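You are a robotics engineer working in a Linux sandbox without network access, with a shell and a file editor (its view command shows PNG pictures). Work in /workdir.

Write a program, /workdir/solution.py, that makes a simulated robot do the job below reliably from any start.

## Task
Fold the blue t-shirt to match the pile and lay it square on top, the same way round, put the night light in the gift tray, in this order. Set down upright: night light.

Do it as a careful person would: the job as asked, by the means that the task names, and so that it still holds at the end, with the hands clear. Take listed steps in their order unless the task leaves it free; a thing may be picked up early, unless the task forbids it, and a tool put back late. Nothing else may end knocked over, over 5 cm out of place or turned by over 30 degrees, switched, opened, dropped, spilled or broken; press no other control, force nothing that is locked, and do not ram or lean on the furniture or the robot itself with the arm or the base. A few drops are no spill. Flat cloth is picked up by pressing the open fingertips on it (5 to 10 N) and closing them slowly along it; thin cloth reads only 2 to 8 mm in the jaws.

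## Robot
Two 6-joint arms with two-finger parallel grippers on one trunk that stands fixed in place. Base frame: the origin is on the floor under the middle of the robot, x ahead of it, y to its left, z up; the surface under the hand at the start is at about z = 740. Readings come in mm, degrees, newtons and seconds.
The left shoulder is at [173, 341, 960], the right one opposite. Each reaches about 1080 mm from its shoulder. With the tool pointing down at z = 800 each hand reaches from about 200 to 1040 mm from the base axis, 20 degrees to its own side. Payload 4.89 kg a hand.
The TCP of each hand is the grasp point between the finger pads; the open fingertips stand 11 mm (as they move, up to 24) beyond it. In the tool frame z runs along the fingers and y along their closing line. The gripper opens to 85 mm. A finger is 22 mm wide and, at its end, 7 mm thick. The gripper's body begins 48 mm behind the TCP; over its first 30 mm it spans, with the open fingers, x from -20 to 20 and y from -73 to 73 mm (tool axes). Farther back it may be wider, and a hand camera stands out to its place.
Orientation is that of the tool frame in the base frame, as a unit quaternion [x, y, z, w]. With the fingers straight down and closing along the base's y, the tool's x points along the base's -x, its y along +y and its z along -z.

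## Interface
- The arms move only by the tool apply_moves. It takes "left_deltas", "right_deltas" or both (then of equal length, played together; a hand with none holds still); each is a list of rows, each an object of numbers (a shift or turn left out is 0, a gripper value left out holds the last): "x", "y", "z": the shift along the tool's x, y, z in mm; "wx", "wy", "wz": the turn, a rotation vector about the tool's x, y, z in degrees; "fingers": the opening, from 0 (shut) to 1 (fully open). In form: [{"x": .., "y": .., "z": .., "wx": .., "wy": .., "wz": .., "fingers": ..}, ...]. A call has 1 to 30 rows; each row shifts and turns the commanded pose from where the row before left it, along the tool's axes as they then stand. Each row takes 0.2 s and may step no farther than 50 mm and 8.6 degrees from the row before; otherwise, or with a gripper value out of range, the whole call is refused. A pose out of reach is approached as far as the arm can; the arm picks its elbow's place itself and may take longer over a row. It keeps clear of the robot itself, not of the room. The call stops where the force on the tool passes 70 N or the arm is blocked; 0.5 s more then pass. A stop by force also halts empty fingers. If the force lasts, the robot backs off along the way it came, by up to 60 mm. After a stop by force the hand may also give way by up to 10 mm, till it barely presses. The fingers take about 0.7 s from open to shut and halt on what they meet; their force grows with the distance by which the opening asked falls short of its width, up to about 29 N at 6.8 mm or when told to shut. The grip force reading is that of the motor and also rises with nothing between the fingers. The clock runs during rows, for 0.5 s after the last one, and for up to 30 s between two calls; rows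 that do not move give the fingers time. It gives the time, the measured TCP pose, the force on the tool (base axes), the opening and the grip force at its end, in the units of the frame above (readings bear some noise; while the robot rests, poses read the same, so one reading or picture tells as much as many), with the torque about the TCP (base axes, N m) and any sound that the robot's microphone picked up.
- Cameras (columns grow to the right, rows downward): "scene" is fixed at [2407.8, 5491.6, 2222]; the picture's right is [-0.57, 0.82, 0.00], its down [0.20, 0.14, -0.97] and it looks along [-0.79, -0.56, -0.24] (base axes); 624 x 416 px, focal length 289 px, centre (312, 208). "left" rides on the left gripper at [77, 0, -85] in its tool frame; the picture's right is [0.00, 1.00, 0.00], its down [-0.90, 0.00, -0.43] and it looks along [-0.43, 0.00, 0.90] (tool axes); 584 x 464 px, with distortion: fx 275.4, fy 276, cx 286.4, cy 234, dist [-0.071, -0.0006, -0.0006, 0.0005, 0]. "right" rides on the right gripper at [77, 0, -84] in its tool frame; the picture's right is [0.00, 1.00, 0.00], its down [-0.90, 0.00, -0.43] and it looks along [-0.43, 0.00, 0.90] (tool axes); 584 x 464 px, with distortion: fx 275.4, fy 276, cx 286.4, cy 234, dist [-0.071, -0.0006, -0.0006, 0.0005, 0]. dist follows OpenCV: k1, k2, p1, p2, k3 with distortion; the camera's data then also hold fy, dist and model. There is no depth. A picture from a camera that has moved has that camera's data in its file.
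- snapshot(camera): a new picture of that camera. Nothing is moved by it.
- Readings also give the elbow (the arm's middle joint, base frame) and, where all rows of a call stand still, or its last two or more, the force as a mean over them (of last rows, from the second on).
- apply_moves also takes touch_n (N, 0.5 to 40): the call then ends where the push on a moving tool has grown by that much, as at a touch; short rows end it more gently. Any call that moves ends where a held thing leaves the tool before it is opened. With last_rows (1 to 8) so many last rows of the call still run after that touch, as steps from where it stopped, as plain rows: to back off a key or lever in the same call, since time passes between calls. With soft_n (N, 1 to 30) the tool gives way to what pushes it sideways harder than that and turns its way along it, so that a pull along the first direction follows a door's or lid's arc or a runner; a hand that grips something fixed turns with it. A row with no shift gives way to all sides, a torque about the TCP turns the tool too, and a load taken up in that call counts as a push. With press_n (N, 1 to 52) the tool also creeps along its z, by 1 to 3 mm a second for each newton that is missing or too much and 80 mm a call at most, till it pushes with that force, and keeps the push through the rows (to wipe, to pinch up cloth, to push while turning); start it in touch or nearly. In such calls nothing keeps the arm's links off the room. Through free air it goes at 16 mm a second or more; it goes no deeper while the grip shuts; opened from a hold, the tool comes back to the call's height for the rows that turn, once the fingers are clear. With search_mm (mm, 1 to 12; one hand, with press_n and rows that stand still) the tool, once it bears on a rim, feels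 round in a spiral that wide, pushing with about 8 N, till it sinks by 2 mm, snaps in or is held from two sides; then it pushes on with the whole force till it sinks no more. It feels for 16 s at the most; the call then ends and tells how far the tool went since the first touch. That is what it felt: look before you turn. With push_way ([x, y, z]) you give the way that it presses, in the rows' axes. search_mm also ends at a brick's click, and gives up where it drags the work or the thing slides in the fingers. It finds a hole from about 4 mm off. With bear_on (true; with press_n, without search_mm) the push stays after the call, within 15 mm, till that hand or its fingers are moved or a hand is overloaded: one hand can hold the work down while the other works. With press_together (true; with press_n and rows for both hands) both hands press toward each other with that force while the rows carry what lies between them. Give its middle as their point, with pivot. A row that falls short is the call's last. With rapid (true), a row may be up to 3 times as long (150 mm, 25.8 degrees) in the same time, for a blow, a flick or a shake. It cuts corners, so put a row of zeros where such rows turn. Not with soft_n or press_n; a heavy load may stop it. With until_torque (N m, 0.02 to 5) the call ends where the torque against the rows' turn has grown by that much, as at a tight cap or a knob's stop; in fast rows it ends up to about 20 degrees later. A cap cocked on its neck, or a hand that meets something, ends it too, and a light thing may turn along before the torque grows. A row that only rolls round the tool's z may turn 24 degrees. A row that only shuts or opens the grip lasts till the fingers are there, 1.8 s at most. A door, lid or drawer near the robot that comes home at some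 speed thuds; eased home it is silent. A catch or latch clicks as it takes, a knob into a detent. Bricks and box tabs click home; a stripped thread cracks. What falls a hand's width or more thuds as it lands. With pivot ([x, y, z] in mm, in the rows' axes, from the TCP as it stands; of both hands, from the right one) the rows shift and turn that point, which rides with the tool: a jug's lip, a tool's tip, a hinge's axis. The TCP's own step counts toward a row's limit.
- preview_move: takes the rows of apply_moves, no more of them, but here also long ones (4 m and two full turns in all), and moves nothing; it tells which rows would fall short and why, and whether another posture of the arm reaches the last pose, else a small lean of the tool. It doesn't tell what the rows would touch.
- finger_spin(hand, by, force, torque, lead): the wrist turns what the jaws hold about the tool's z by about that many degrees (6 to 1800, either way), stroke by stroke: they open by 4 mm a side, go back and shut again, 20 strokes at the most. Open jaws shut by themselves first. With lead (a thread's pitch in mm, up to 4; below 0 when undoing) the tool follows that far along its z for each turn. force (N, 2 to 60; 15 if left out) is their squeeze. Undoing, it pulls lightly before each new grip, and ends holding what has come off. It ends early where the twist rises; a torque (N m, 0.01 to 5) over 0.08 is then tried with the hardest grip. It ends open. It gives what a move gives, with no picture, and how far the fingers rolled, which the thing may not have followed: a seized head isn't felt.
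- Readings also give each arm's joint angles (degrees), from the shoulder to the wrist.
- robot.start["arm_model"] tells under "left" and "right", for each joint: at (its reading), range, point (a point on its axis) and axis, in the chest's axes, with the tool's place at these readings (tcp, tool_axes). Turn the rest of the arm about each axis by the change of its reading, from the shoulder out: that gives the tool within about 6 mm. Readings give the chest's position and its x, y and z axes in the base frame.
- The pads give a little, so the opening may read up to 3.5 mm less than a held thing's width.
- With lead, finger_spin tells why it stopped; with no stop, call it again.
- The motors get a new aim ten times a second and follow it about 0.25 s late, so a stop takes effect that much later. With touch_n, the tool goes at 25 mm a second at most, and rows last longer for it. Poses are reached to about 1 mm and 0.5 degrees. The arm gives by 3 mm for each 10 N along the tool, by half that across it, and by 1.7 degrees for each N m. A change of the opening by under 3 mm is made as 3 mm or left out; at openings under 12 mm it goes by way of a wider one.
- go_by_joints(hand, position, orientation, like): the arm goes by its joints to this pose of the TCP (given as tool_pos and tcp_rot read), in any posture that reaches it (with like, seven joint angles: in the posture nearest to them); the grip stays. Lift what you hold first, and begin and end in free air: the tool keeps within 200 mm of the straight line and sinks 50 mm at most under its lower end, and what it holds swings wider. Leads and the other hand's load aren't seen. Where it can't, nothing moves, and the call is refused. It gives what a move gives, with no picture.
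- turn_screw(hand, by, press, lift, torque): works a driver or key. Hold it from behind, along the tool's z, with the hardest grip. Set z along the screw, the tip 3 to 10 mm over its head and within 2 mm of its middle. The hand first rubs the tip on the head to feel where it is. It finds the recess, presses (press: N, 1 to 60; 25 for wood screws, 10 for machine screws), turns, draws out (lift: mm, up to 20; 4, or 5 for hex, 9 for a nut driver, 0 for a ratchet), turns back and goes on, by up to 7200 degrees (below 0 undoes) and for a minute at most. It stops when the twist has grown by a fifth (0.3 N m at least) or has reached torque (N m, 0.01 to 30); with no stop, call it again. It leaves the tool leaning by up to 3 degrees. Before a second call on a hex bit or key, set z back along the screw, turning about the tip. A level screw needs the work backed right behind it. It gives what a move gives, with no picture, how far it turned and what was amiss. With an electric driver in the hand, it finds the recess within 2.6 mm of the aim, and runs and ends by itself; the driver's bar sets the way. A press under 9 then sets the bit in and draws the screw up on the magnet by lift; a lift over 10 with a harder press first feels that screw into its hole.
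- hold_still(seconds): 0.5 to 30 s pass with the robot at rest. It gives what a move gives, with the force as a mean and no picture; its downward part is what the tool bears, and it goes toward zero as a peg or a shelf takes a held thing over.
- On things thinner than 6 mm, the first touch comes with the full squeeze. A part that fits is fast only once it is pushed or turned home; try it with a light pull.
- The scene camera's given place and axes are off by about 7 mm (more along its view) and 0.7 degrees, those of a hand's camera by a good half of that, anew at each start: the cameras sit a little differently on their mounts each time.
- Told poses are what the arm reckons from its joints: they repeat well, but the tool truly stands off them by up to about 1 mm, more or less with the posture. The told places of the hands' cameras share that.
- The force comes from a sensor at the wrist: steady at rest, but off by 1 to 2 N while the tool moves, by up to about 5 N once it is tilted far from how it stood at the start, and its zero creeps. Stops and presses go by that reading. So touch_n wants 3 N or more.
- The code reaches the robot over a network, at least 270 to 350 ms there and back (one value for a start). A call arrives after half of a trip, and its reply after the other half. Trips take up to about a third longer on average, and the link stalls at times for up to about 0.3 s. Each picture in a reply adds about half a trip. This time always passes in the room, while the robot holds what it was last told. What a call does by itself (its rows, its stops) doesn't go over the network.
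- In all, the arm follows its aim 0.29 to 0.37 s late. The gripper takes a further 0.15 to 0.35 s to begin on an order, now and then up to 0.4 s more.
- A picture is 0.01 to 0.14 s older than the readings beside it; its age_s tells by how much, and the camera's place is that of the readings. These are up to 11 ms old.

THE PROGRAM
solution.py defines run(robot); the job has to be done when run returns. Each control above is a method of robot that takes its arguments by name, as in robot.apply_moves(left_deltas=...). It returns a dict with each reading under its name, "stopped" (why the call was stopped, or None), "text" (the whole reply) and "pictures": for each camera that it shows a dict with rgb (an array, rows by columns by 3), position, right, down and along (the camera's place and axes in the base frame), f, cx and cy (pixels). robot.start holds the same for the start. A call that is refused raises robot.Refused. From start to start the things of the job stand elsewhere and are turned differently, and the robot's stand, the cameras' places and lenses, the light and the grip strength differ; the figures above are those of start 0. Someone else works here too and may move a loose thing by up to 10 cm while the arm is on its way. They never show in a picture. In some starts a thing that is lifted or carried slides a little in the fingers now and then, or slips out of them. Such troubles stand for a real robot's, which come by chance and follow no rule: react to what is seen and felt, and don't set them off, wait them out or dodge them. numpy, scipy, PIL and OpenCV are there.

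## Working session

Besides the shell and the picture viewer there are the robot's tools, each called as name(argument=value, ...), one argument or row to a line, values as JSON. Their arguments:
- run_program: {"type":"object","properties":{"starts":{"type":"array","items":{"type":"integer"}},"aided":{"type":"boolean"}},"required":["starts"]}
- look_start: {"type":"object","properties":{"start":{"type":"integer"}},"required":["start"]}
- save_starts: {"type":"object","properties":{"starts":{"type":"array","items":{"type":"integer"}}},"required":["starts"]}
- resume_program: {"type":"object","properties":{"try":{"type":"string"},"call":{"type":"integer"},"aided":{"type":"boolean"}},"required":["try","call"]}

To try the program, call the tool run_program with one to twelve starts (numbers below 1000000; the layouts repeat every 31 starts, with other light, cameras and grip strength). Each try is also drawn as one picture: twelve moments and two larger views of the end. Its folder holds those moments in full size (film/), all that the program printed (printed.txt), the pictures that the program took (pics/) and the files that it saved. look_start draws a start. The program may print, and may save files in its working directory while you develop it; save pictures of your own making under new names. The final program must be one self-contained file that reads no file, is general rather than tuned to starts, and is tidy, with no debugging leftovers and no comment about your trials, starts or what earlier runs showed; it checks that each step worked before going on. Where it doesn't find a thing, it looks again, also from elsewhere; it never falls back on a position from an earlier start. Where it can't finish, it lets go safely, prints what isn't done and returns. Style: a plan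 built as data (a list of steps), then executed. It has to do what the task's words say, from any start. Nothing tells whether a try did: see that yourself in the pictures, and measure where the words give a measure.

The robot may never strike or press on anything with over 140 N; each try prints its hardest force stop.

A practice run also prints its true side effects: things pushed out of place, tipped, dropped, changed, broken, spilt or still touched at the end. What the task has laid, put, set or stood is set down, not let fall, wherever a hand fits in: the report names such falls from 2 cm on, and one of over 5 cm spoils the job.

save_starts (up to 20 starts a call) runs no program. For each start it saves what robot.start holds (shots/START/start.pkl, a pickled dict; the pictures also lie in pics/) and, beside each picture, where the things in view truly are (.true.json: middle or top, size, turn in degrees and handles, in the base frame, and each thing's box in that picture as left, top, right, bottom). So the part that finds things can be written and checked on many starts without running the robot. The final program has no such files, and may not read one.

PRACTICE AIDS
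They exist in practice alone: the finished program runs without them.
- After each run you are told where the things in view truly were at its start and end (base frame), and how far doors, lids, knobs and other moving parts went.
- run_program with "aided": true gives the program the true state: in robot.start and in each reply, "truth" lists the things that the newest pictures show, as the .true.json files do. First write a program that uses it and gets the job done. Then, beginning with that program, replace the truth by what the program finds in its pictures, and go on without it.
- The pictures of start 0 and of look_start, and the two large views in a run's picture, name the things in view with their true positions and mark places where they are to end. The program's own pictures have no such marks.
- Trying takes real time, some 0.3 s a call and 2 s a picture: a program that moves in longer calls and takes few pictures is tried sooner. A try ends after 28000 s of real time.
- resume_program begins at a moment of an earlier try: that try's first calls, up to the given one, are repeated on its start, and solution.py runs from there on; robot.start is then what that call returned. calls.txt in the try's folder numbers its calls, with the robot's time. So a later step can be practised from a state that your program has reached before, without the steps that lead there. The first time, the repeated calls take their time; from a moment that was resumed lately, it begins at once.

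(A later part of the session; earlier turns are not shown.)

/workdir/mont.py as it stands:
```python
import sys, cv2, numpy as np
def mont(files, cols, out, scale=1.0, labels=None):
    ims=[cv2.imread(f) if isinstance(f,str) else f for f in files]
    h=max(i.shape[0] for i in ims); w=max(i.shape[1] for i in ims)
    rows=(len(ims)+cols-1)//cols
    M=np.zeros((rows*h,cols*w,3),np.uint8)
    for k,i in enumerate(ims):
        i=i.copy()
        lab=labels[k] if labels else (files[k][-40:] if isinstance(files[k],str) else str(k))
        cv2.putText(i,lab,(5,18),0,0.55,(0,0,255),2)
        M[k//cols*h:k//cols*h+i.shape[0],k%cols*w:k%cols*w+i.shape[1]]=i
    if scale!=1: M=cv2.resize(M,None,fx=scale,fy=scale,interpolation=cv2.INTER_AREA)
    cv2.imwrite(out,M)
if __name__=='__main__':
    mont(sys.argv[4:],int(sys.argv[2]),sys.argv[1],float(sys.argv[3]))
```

View /workdir/tmp/m1.png

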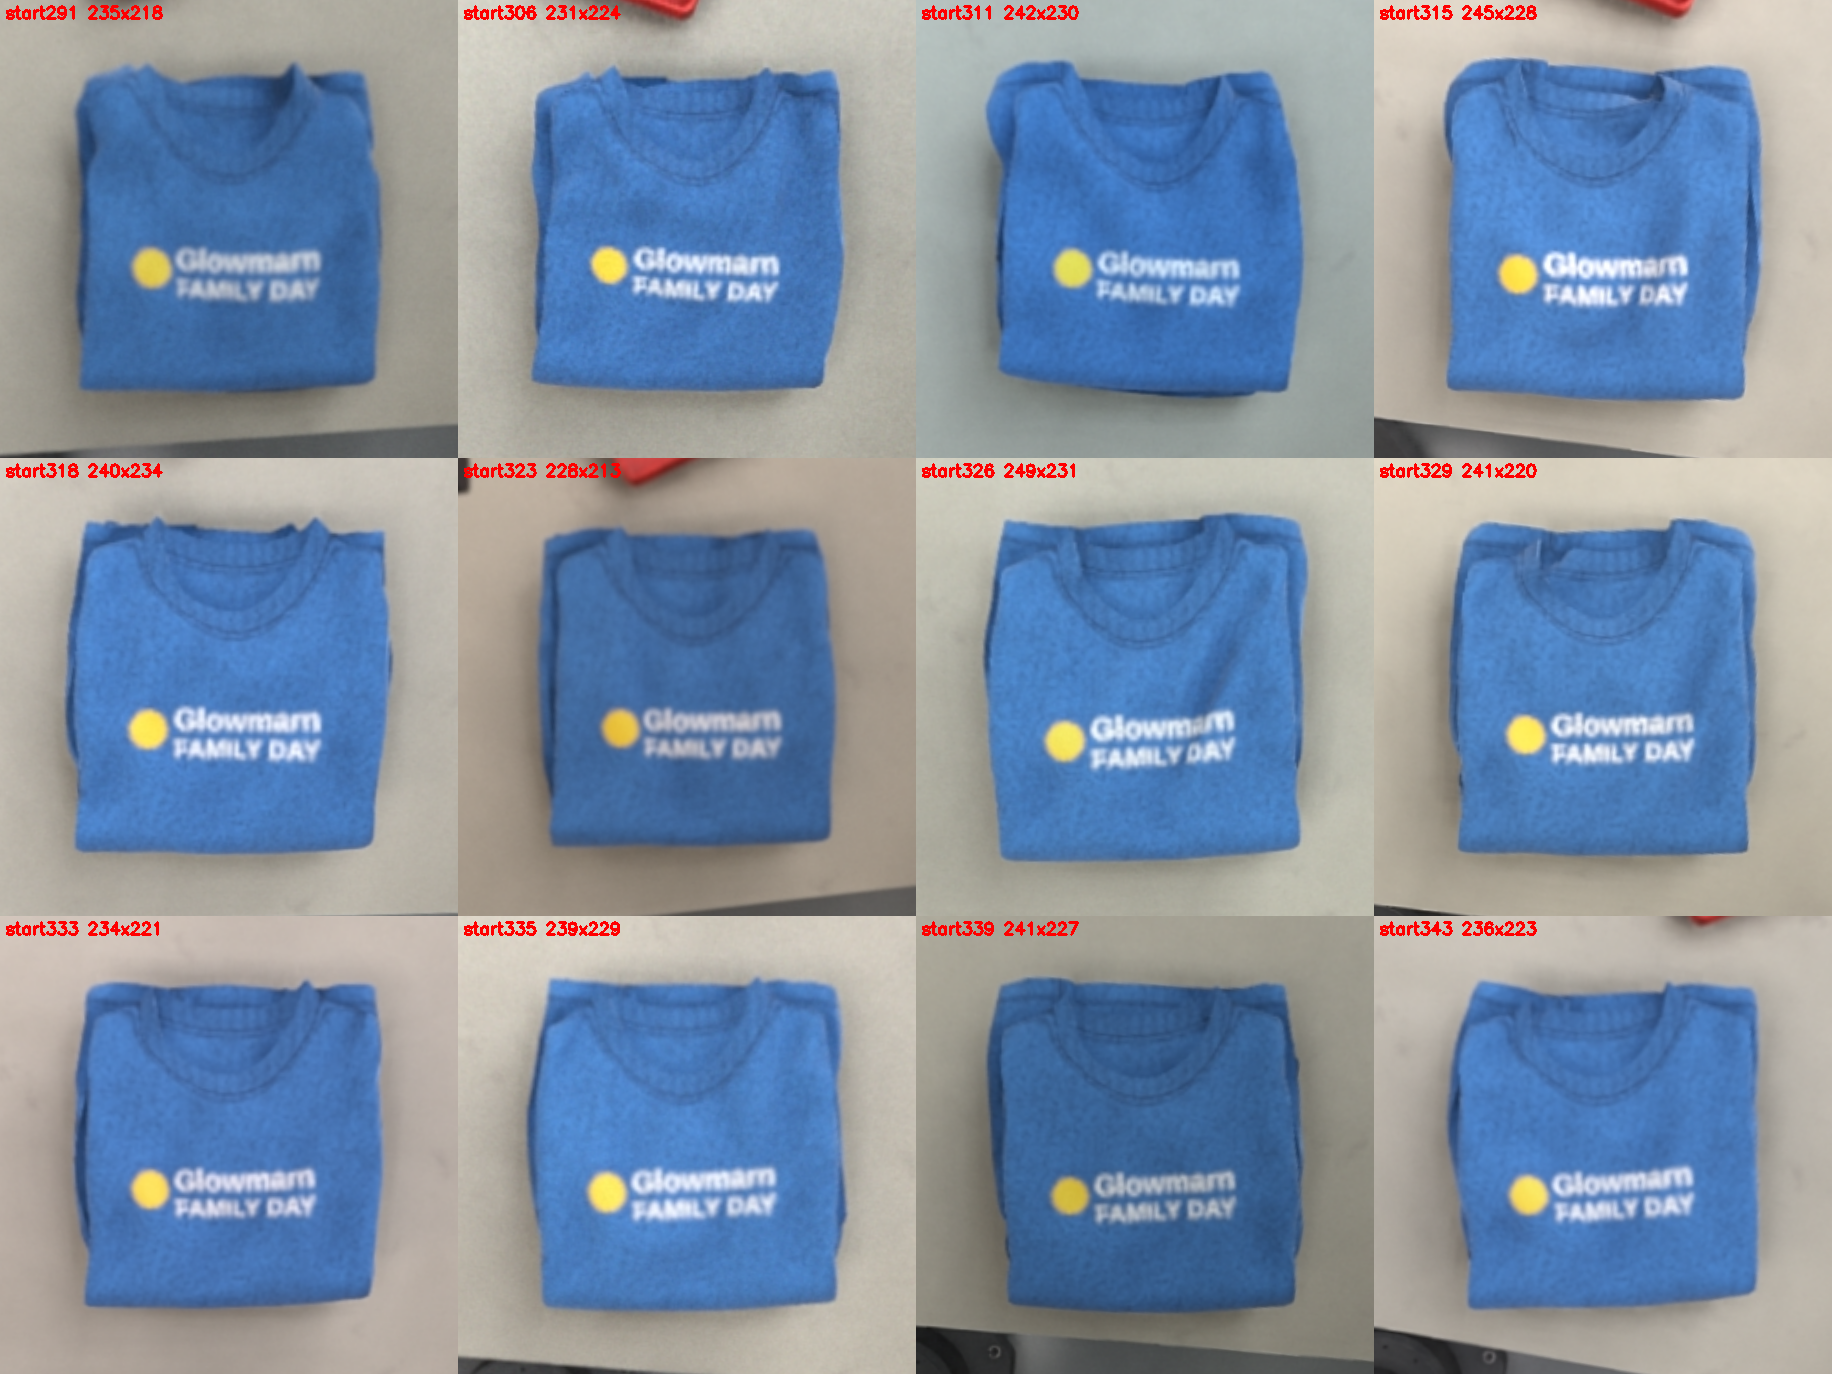

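View /workdir/runs/065_start306/film.png

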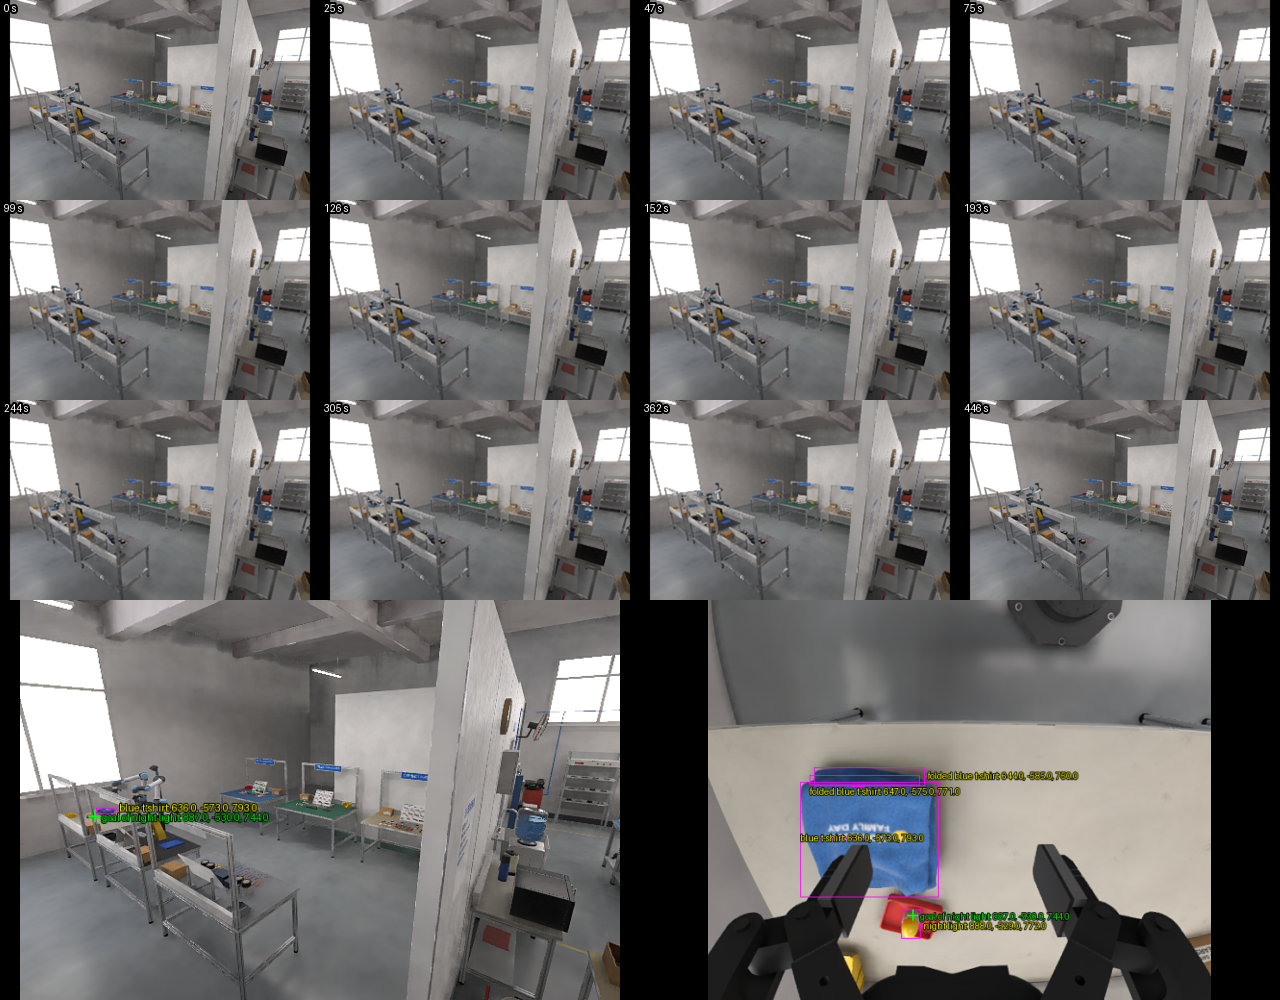

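```bash
cd /workdir; python3 - <<'EOF'
import ast,re,collections
s=open('solution.py').read(); t=ast.parse(s)
names=[]
for n in t.body:
    if isinstance(n,(ast.FunctionDef,ast.ClassDef)):
        names.append(n.name)
        if isinstance(n,ast.ClassDef): names+= [m.name for m in n.body if isinstance(m,ast.FunctionDef) and m.name!='__init__']
    if isinstance(n,ast.Assign): names+=[x.id for tg in n.targets for x in ast.walk(tg) if isinstance(x,ast.Name)]
    if isinstance(n,(ast.Import,ast.ImportFrom)): names+=[(a.asname or a.name) for a in n.names]
print('unused',[n for n in names if len(re.findall(r'\b'+n+r'\b',s))<2])
print([l for l in s.splitlines() if re.search(r'open\(|truth|start \d|trial|debug|TODO|time\.',l)])
EOF
grep -n "#" solution.py | grep -v "^.*# ----" | cut -c1-150
```

```text
unused ['run']
[]
91:TIP = 23.0                      # from the TCP to the shut fingertips
92:FINGER = 7.0                    # a fingertip's thickness
93:JAWS, EMPTY = 85.0, 0.7         # the widest opening, and the most that shut jaws read with nothing in them
94:FIRM = 15.0                     # the force of a firm grip (N)
297:CLEAR_SIGHT = np.array([-0.18, 0.0, 0.984])     # middle of the view beside the fingers, in tool axes
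370:    visible: np.ndarray         # for each point of the outline: is it a true edge, not that of the view?
541:    open_outline: np.ndarray    # in its frame
556:        self.light = None       # the middle of the night light's dome
557:        self.fallen = None      # the heading from its foot to its dome, while it lies on its side
686:SIDE_BITE, HEM_BITE, PACK_BITE = 28.0, 22.0, 38.0       # how far inside an edge the inner fingertip presses
687:PACK_THICKNESS = 8.5            # of the folded shirt under a fingertip
688:NECK_X = 860.0                  # the shirt is drawn this near before it is halved
689:HEM_CREASE, SHOULDER_CREASE = -2.0, 3.0     # where the ends of a side's crease are aimed, from the pile's edge
690:HEM_HOLD = 78.0                 # from the middle of the hem to where it is held
691:FOLD_ROUNDING = 18.0            # the length of cloth that a fold's rounding takes up
692:INSET = 48.0                    # from the collar end to where the folded shirt is held by its sides
693:LAY_ASIDE = 4.0                 # the shirt settles this far to the right of the hands' middle
694:FARTHEST = 1095.0               # how far from its shoulder a hand gets on the pile
695:GROWTH = 8.0                    # the least by which a shirt raises the pile's top
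696:HOVER, LOW_HOVER = 110.0, 50.0  # the heights from which a hand checks its edge, at first and after a miss
697:NEAT = 25.0                     # how far size and edges may differ from the pile's
1036:GRIP_LEVEL = TABLE + 10         # of the fingertips, on the night light's foot
1038:DOME_AHEAD = 10.0               # from where a lying night light is held to the middle of its dome
1039:OVER_TABLE, OVER_RIM = 16.0, 44.0       # how high the night light is carried
1297:    back: int = 0               # how many steps to go back after a trouble
```

run_program(
  starts=[31000,1770,71645,595,24838,382704,909,10334,137778,2402,620017,4668],
)

```text
start 31000: the program ran to its end; ended at 425 s after 204 calls; force stops 0; side effects: none; picture: runs/066_start31000/film.png
truly, at the start (base frame, mm): blue t-shirt middle [727.0, 82.0, 742.0], its own corners (two of the hem, then the upper outer ends) [[469.0, -103.0, 742.0], [466.0, 262.0, 743.0], [852.0, 357.0, 743.0], [856.0, -191.0, 743.0]], the middle of its top edge [951.0, 84.0, 742.0], 100% lying open; night light middle [779.0, 488.0, 768.0], turned -94.0 degrees; works tray top [816.0, -315.0, 744.0], turned -102.0 degrees; folded blue t-shirt middle [588.0, -352.0, 771.0], turned -92.0 degrees; folded blue t-shirt middle [585.0, -362.0, 750.0], turned -95.0 degrees; gift tray middle [816.0, -315.0, 751.0], turned -102.0 degrees
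truly, at the end (base frame, mm): blue t-shirt middle [575.0, -353.0, 792.0], its own corners (two of the hem, then the upper outer ends) [[714.0, -302.0, 793.0], [696.0, -391.0, 797.0], [560.0, -337.0, 788.0], [560.0, -394.0, 792.0]], the middle of its top edge [684.0, -350.0, 787.0], 29% lying open; night light middle [818.0, -313.0, 772.0], turned -89.0 degrees; works tray top [816.0, -315.0, 744.0], turned -102.0 degrees; folded blue t-shirt middle [588.0, -352.0, 771.0], turned -92.0 degrees; folded blue t-shirt middle [585.0, -362.0, 750.0], turned -95.0 degrees
Done.

start 1770: the program ran to its end; ended at 435 s after 209 calls; force stops 0; side effects: none; picture: runs/066_start1770/film.png
truly, at the start (base frame, mm): blue t-shirt middle [750.0, 48.0, 742.0], its own corners (two of the hem, then the upper outer ends) [[482.0, -121.0, 742.0], [500.0, 243.0, 742.0], [890.0, 316.0, 743.0], [863.0, -232.0, 743.0]], the middle of its top edge [974.0, 37.0, 742.0], 100% lying open; night light middle [707.0, 368.0, 768.0], turned 87.0 degrees; works tray top [910.0, -342.0, 744.0], turned -80.0 degrees; folded blue t-shirt middle [637.0, -393.0, 771.0], turned -101.0 degrees; folded blue t-shirt middle [633.0, -406.0, 750.0], turned -104.0 degrees
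truly, at the end (base frame, mm): blue t-shirt middle [628.0, -385.0, 794.0], its own corners (two of the hem, then the upper outer ends) [[757.0, -363.0, 790.0], [738.0, -439.0, 793.0], [619.0, -361.0, 786.0], [607.0, -405.0, 790.0]], the middle of its top edge [740.0, -409.0, 789.0], 27% lying open; night light middle [914.0, -340.0, 772.0], turned 86.0 degrees; works tray top [910.0, -342.0, 744.0], turned -80.0 degrees; folded blue t-shirt middle [637.0, -393.0, 771.0], turned -101.0 degrees; folded blue t-shirt middle [633.0, -406.0, 750.0], turned -104.0 degrees
Done.

start 71645: the program ran to its end; ended at 415 s after 206 calls; force stops 0; side effects: none; picture: runs/066_start71645/film.png
truly, at the start (base frame, mm): blue t-shirt middle [734.0, 32.0, 742.0], its own corners (two of the hem, then the upper outer ends) [[482.0, -160.0, 742.0], [467.0, 204.0, 742.0], [850.0, 311.0, 743.0], [872.0, -237.0, 743.0]], the middle of its top edge [958.0, 41.0, 742.0], 100% lying open; night light middle [689.0, 375.0, 768.0], turned 62.0 degrees; works tray top [928.0, -358.0, 744.0], turned -86.0 degrees; folded blue t-shirt middle [644.0, -423.0, 771.0], turned -87.0 degrees; folded blue t-shirt middle [643.0, -430.0, 750.0], turned -90.0 degrees
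truly, at the end (base frame, mm): blue t-shirt middle [634.0, -420.0, 794.0], its own corners (two of the hem, then the upper outer ends) [[747.0, -378.0, 791.0], [754.0, -468.0, 792.0], [613.0, -408.0, 786.0], [604.0, -439.0, 792.0]], the middle of its top edge [741.0, -415.0, 788.0], 27% lying open; night light middle [930.0, -355.0, 772.0], turned 61.0 degrees; works tray top [928.0, -358.0, 744.0], turned -86.0 degrees; folded blue t-shirt middle [644.0, -423.0, 771.0], turned -88.0 degrees; folded blue t-shirt middle [643.0, -430.0, 750.0], turned -90.0 degrees
Done.

start 595: the program ran to its end; ended at 476 s after 228 calls; force stops 0; side effects: none; picture: runs/066_start595/film.png
truly, at the start (base frame, mm): blue t-shirt middle [723.0, -110.0, 742.0], its own corners (two of the hem, then the upper outer ends) [[458.0, -285.0, 742.0], [469.0, 79.0, 742.0], [858.0, 160.0, 743.0], [842.0, -388.0, 743.0]], the middle of its top edge [947.0, -117.0, 742.0], 100% lying open; night light middle [575.0, 305.0, 768.0], turned -136.0 degrees; works tray top [915.0, -491.0, 744.0], turned -114.0 degrees; folded blue t-shirt middle [567.0, -495.0, 771.0], turned -91.0 degrees; folded blue t-shirt middle [564.0, -505.0, 750.0], turned -94.0 degrees; gift tray middle [915.0, -491.0, 751.0], turned -114.0 degrees
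truly, at the end (base frame, mm): blue t-shirt middle [556.0, -493.0, 793.0], its own corners (two of the hem, then the upper outer ends) [[685.0, -441.0, 793.0], [682.0, -534.0, 793.0], [551.0, -466.0, 786.0], [526.0, -511.0, 790.0]], the middle of its top edge [666.0, -492.0, 789.0], 28% lying open; night light middle [902.0, -567.0, 772.0], turned -137.0 degrees; works tray top [900.0, -570.0, 744.0], turned -107.0 degrees; folded blue t-shirt middle [567.0, -495.0, 771.0], turned -91.0 degrees; folded blue t-shirt middle [564.0, -505.0, 750.0], turned -94.0 degrees
stand the night light in the tray: the tray is not where it was
Done.

start 24838: the program ran to its end; ended at 378 s after 178 calls; force stops 0; side effects: none; picture: runs/066_start24838/film.png
truly, at the start (base frame, mm): blue t-shirt middle [679.0, 41.0, 742.0], its own corners (two of the hem, then the upper outer ends) [[430.0, -156.0, 742.0], [409.0, 208.0, 742.0], [790.0, 323.0, 743.0], [821.0, -225.0, 743.0]], the middle of its top edge [903.0, 54.0, 742.0], 100% lying open; night light middle [782.0, 382.0, 768.0], turned -63.0 degrees; works tray top [892.0, -349.0, 744.0], turned -95.0 degrees; folded blue t-shirt middle [600.0, -375.0, 771.0], turned -88.0 degrees; folded blue t-shirt middle [598.0, -383.0, 750.0], turned -91.0 degrees; gift tray middle [892.0, -349.0, 751.0], turned -95.0 degrees
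truly, at the end (base frame, mm): blue t-shirt middle [764.0, 51.0, 751.0], its own corners (two of the hem, then the upper outer ends) [[638.0, 119.0, 746.0], [637.0, 10.0, 745.0], [748.0, 88.0, 757.0], [747.0, 17.0, 754.0]], the middle of its top edge [648.0, 71.0, 742.0], 28% lying open; night light middle [776.0, 515.0, 768.0], turned -61.0 degrees; works tray top [892.0, -349.0, 744.0], turned -95.0 degrees; folded blue t-shirt middle [600.0, -375.0, 771.0], turned -88.0 degrees; folded blue t-shirt middle [598.0, -383.0, 750.0], turned -91.0 degrees
lay the shirt on the pile: the shirt is not where it was
lay the shirt on the pile: the shirt is not where it was
lay the shirt on the pile: the shirt is not where it was
lay the shirt on the pile: the shirt is not where it was
lay the shirt on the pile: the shirt is not where it was
Not done: lay the shirt on the pile; smooth the shirt; have the night light upright; bring the night light within reach; stand the night light in the tray

start 382704: the program ran to its end; ended at 416 s after 203 calls; force stops 0; side effects: none; picture: runs/066_start382704/film.png
truly, at the start (base frame, mm): blue t-shirt middle [714.0, 53.0, 742.0], its own corners (two of the hem, then the upper outer ends) [[460.0, -137.0, 742.0], [449.0, 227.0, 742.0], [832.0, 331.0, 743.0], [849.0, -217.0, 743.0]], the middle of its top edge [938.0, 60.0, 742.0], 100% lying open; night light middle [652.0, 459.0, 768.0], turned 1.0 degrees; works tray top [832.0, -439.0, 744.0], turned -107.0 degrees; folded blue t-shirt middle [600.0, -412.0, 771.0], turned -89.0 degrees; folded blue t-shirt middle [597.0, -420.0, 750.0], turned -91.0 degrees; gift tray middle [832.0, -439.0, 751.0], turned -107.0 degrees
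truly, at the end (base frame, mm): blue t-shirt middle [590.0, -414.0, 793.0], its own corners (two of the hem, then the upper outer ends) [[712.0, -373.0, 792.0], [714.0, -454.0, 791.0], [576.0, -403.0, 789.0], [582.0, -443.0, 791.0]], the middle of its top edge [695.0, -408.0, 788.0], 28% lying open; night light middle [832.0, -440.0, 772.0], turned 2.0 degrees; works tray top [832.0, -439.0, 744.0], turned -107.0 degrees; folded blue t-shirt middle [600.0, -412.0, 771.0], turned -89.0 degrees; folded blue t-shirt middle [597.0, -420.0, 750.0], turned -91.0 degrees
Done.

start 909: the program ran to its end; ended at 406 s after 196 calls; force stops 0; side effects: none; picture: runs/066_start909/film.png
truly, at the start (base frame, mm): blue t-shirt middle [729.0, -74.0, 742.0], its own corners (two of the hem, then the upper outer ends) [[477.0, -266.0, 742.0], [463.0, 99.0, 742.0], [845.0, 205.0, 743.0], [866.0, -343.0, 743.0]], the middle of its top edge [953.0, -65.0, 742.0], 100% lying open; night light middle [829.0, 359.0, 768.0], turned -75.0 degrees; works tray top [940.0, -431.0, 744.0], turned -76.0 degrees; folded blue t-shirt middle [638.0, -433.0, 771.0], turned -80.0 degrees; folded blue t-shirt middle [640.0, -435.0, 750.0], turned -83.0 degrees; gift tray middle [940.0, -431.0, 751.0], turned -76.0 degrees
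truly, at the end (base frame, mm): blue t-shirt middle [623.0, -439.0, 793.0], its own corners (two of the hem, then the upper outer ends) [[735.0, -376.0, 792.0], [751.0, -462.0, 792.0], [603.0, -411.0, 786.0], [615.0, -466.0, 790.0]], the middle of its top edge [725.0, -420.0, 787.0], 28% lying open; night light middle [940.0, -432.0, 772.0], turned -76.0 degrees; works tray top [940.0, -431.0, 744.0], turned -76.0 degrees; folded blue t-shirt middle [638.0, -433.0, 771.0], turned -80.0 degrees; folded blue t-shirt middle [640.0, -435.0, 750.0], turned -83.0 degrees
Done.

start 10334: the program ran to its end; ended at 428 s after 202 calls; force stops 0; side effects: none; picture: runs/066_start10334/film.png
truly, at the start (base frame, mm): blue t-shirt middle [688.0, -4.0, 742.0], its own corners (two of the hem, then the upper outer ends) [[445.0, -208.0, 742.0], [414.0, 155.0, 742.0], [791.0, 280.0, 742.0], [838.0, -267.0, 742.0]], the middle of its top edge [911.0, 15.0, 742.0], 100% lying open; night light middle [731.0, 355.0, 768.0], turned 180.0 degrees; works tray top [865.0, -432.0, 744.0], turned -85.0 degrees; folded blue t-shirt middle [584.0, -461.0, 771.0], turned -92.0 degrees; folded blue t-shirt middle [582.0, -471.0, 750.0], turned -94.0 degrees
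truly, at the end (base frame, mm): blue t-shirt middle [576.0, -467.0, 793.0], its own corners (two of the hem, then the upper outer ends) [[702.0, -415.0, 793.0], [693.0, -515.0, 792.0], [562.0, -448.0, 786.0], [554.0, -497.0, 790.0]], the middle of its top edge [683.0, -473.0, 787.0], 28% lying open; night light middle [865.0, -432.0, 772.0], turned 159.0 degrees; works tray top [865.0, -432.0, 744.0], turned -85.0 degrees; folded blue t-shirt middle [584.0, -461.0, 771.0], turned -92.0 degrees; folded blue t-shirt middle [582.0, -471.0, 750.0], turned -94.0 degrees
bring the night light within reach: the left hand lost its hold
Done.

start 137778: the program ran to its end; ended at 441 s after 211 calls; force stops 0; side effects: none; picture: runs/066_start137778/film.png
truly, at the start (base frame, mm): blue t-shirt middle [745.0, 7.0, 742.0], its own corners (two of the hem, then the upper outer ends) [[503.0, -199.0, 742.0], [470.0, 164.0, 742.0], [846.0, 292.0, 743.0], [897.0, -255.0, 743.0]], the middle of its top edge [968.0, 27.0, 742.0], 100% lying open; night light middle [725.0, 463.0, 768.0], turned 36.0 degrees; works tray top [877.0, -459.0, 744.0], turned -110.0 degrees; folded blue t-shirt middle [639.0, -487.0, 771.0], turned -87.0 degrees; folded blue t-shirt middle [638.0, -494.0, 750.0], turned -90.0 degrees; gift tray middle [877.0, -459.0, 751.0], turned -110.0 degrees
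truly, at the end (base frame, mm): blue t-shirt middle [629.0, -484.0, 793.0], its own corners (two of the hem, then the upper outer ends) [[751.0, -433.0, 799.0], [741.0, -517.0, 797.0], [605.0, -460.0, 788.0], [609.0, -510.0, 791.0]], the middle of its top edge [743.0, -477.0, 788.0], 28% lying open; night light middle [878.0, -458.0, 772.0], turned 36.0 degrees; works tray top [877.0, -459.0, 744.0], turned -110.0 degrees; folded blue t-shirt middle [639.0, -487.0, 771.0], turned -87.0 degrees; folded blue t-shirt middle [638.0, -494.0, 750.0], turned -90.0 degrees
Done.

start 2402: the program ran to its end; ended at 458 s after 215 calls; force stops 0; side effects: none; picture: runs/066_start2402/film.png
truly, at the start (base frame, mm): blue t-shirt middle [707.0, 23.0, 742.0], its own corners (two of the hem, then the upper outer ends) [[453.0, -167.0, 742.0], [442.0, 198.0, 742.0], [826.0, 301.0, 743.0], [842.0, -247.0, 743.0]], the middle of its top edge [931.0, 30.0, 742.0], 100% lying open; night light middle [900.0, 300.0, 768.0], turned 151.0 degrees; works tray top [793.0, -500.0, 744.0], turned -77.0 degrees; folded blue t-shirt middle [566.0, -400.0, 771.0], turned -91.0 degrees; folded blue t-shirt middle [564.0, -410.0, 750.0], turned -94.0 degrees; gift tray middle [793.0, -500.0, 751.0], turned -77.0 degrees
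truly, at the end (base frame, mm): blue t-shirt middle [559.0, -398.0, 793.0], its own corners (two of the hem, then the upper outer ends) [[691.0, -347.0, 793.0], [675.0, -435.0, 791.0], [538.0, -384.0, 786.0], [536.0, -429.0, 792.0]], the middle of its top edge [666.0, -398.0, 789.0], 29% lying open; night light middle [795.0, -499.0, 772.0], turned 152.0 degrees; works tray top [793.0, -500.0, 744.0], turned -77.0 degrees; folded blue t-shirt middle [566.0, -401.0, 771.0], turned -91.0 degrees; folded blue t-shirt middle [564.0, -410.0, 750.0], turned -94.0 degrees; gift tray middle [793.0, -500.0, 751.0], turned -77.0 degrees
Done.

start 620017: the program ran to its end; ended at 432 s after 213 calls; force stops 0; side effects: none; picture: runs/066_start620017/film.png
truly, at the start (base frame, mm): blue t-shirt middle [730.0, 116.0, 742.0], its own corners (two of the hem, then the upper outer ends) [[474.0, -71.0, 742.0], [467.0, 293.0, 742.0], [852.0, 393.0, 743.0], [862.0, -156.0, 743.0]], the middle of its top edge [954.0, 120.0, 742.0], 100% lying open; night light middle [671.0, 433.0, 768.0], turned -165.0 degrees; works tray top [886.0, -355.0, 744.0], turned -101.0 degrees; folded blue t-shirt middle [575.0, -360.0, 771.0], turned -92.0 degrees; folded blue t-shirt middle [572.0, -370.0, 750.0], turned -94.0 degrees
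truly, at the end (base frame, mm): blue t-shirt middle [565.0, -358.0, 793.0], its own corners (two of the hem, then the upper outer ends) [[690.0, -321.0, 794.0], [687.0, -402.0, 801.0], [548.0, -355.0, 794.0], [555.0, -391.0, 792.0]], the middle of its top edge [673.0, -353.0, 788.0], 28% lying open; night light middle [888.0, -354.0, 772.0], turned -164.0 degrees; works tray top [886.0, -355.0, 744.0], turned -101.0 degrees; folded blue t-shirt middle [575.0, -360.0, 771.0], turned -92.0 degrees; folded blue t-shirt middle [572.0, -370.0, 750.0], turned -94.0 degrees
Done.

start 4668: the program ran to its end; ended at 428 s after 203 calls; force stops 0; side effects: none; picture: runs/066_start4668/film.png
truly, at the start (base frame, mm): blue t-shirt middle [722.0, 17.0, 742.0], its own corners (two of the hem, then the upper outer ends) [[474.0, -180.0, 742.0], [452.0, 184.0, 742.0], [832.0, 299.0, 743.0], [865.0, -249.0, 743.0]], the middle of its top edge [946.0, 31.0, 742.0], 100% lying open; night light middle [724.0, 392.0, 768.0], turned 164.0 degrees; works tray top [907.0, -409.0, 744.0], turned -98.0 degrees; folded blue t-shirt middle [595.0, -433.0, 771.0], turned -93.0 degrees; folded blue t-shirt middle [592.0, -445.0, 750.0], turned -96.0 degrees; gift tray middle [907.0, -409.0, 751.0], turned -98.0 degrees
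truly, at the end (base frame, mm): blue t-shirt middle [583.0, -434.0, 793.0], its own corners (two of the hem, then the upper outer ends) [[710.0, -403.0, 792.0], [699.0, -486.0, 793.0], [571.0, -398.0, 786.0], [563.0, -473.0, 792.0]], the middle of its top edge [696.0, -449.0, 788.0], 27% lying open; night light middle [909.0, -409.0, 772.0], turned 162.0 degrees; works tray top [907.0, -409.0, 744.0], turned -98.0 degrees; folded blue t-shirt middle [595.0, -433.0, 771.0], turned -93.0 degrees; folded blue t-shirt middle [592.0, -445.0, 750.0], turned -96.0 degrees
Done.
```

```bash
cd /workdir; ls runs/066_start24838/pics/*.png | xargs -n1 basename | tr '\n' ' '; python3 - <<'EOF'
import cv2,glob
from mont import mont
fs=sorted(glob.glob('/workdir/runs/066_start24838/pics/*t.png'))
fs=[f for f in fs if 90<=int(f.split('/')[-1][:3])<=135]
mont([cv2.imread(f) for f in fs[:12]],3,'/workdir/tmp/m2.png',1,labels=[f[-13:] for f in fs])
EOF
python3 fin2.py 066
```

```text
000_left.png 000_right.png 000_scene.png 002_left.png 003_right.png 007_left.png 010_left.png 014_right.png 017_right.png 020_right.png 022_right.png 026_left.png 029_left.png 030_right.png 034_left.png 036_left.png 038_left.png 050_left.png 053_left.png 057_right.png 058_left.png 074_left.png 077_left.png 081_left.png 082_right.png 097_left.png 099_left.png 103_left.png 104_right.png 110_left.png 111_right.png 120_left.png 122_left.png 129_left.png 133_right.png 135_right.png 138_left.png 142_left.png 143_right.png 150_right.png 152_right.png 155_left.png 159_left.png 160_right.png 167_right.png 169_right.png 172_left.png 176_left.png 177_right.png 183_right.png 185_right.png 189_left.png 192_left.png 193_right.png 200_right.png 202_right.png 205_left.png 209_left.png 210_right.png 
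```

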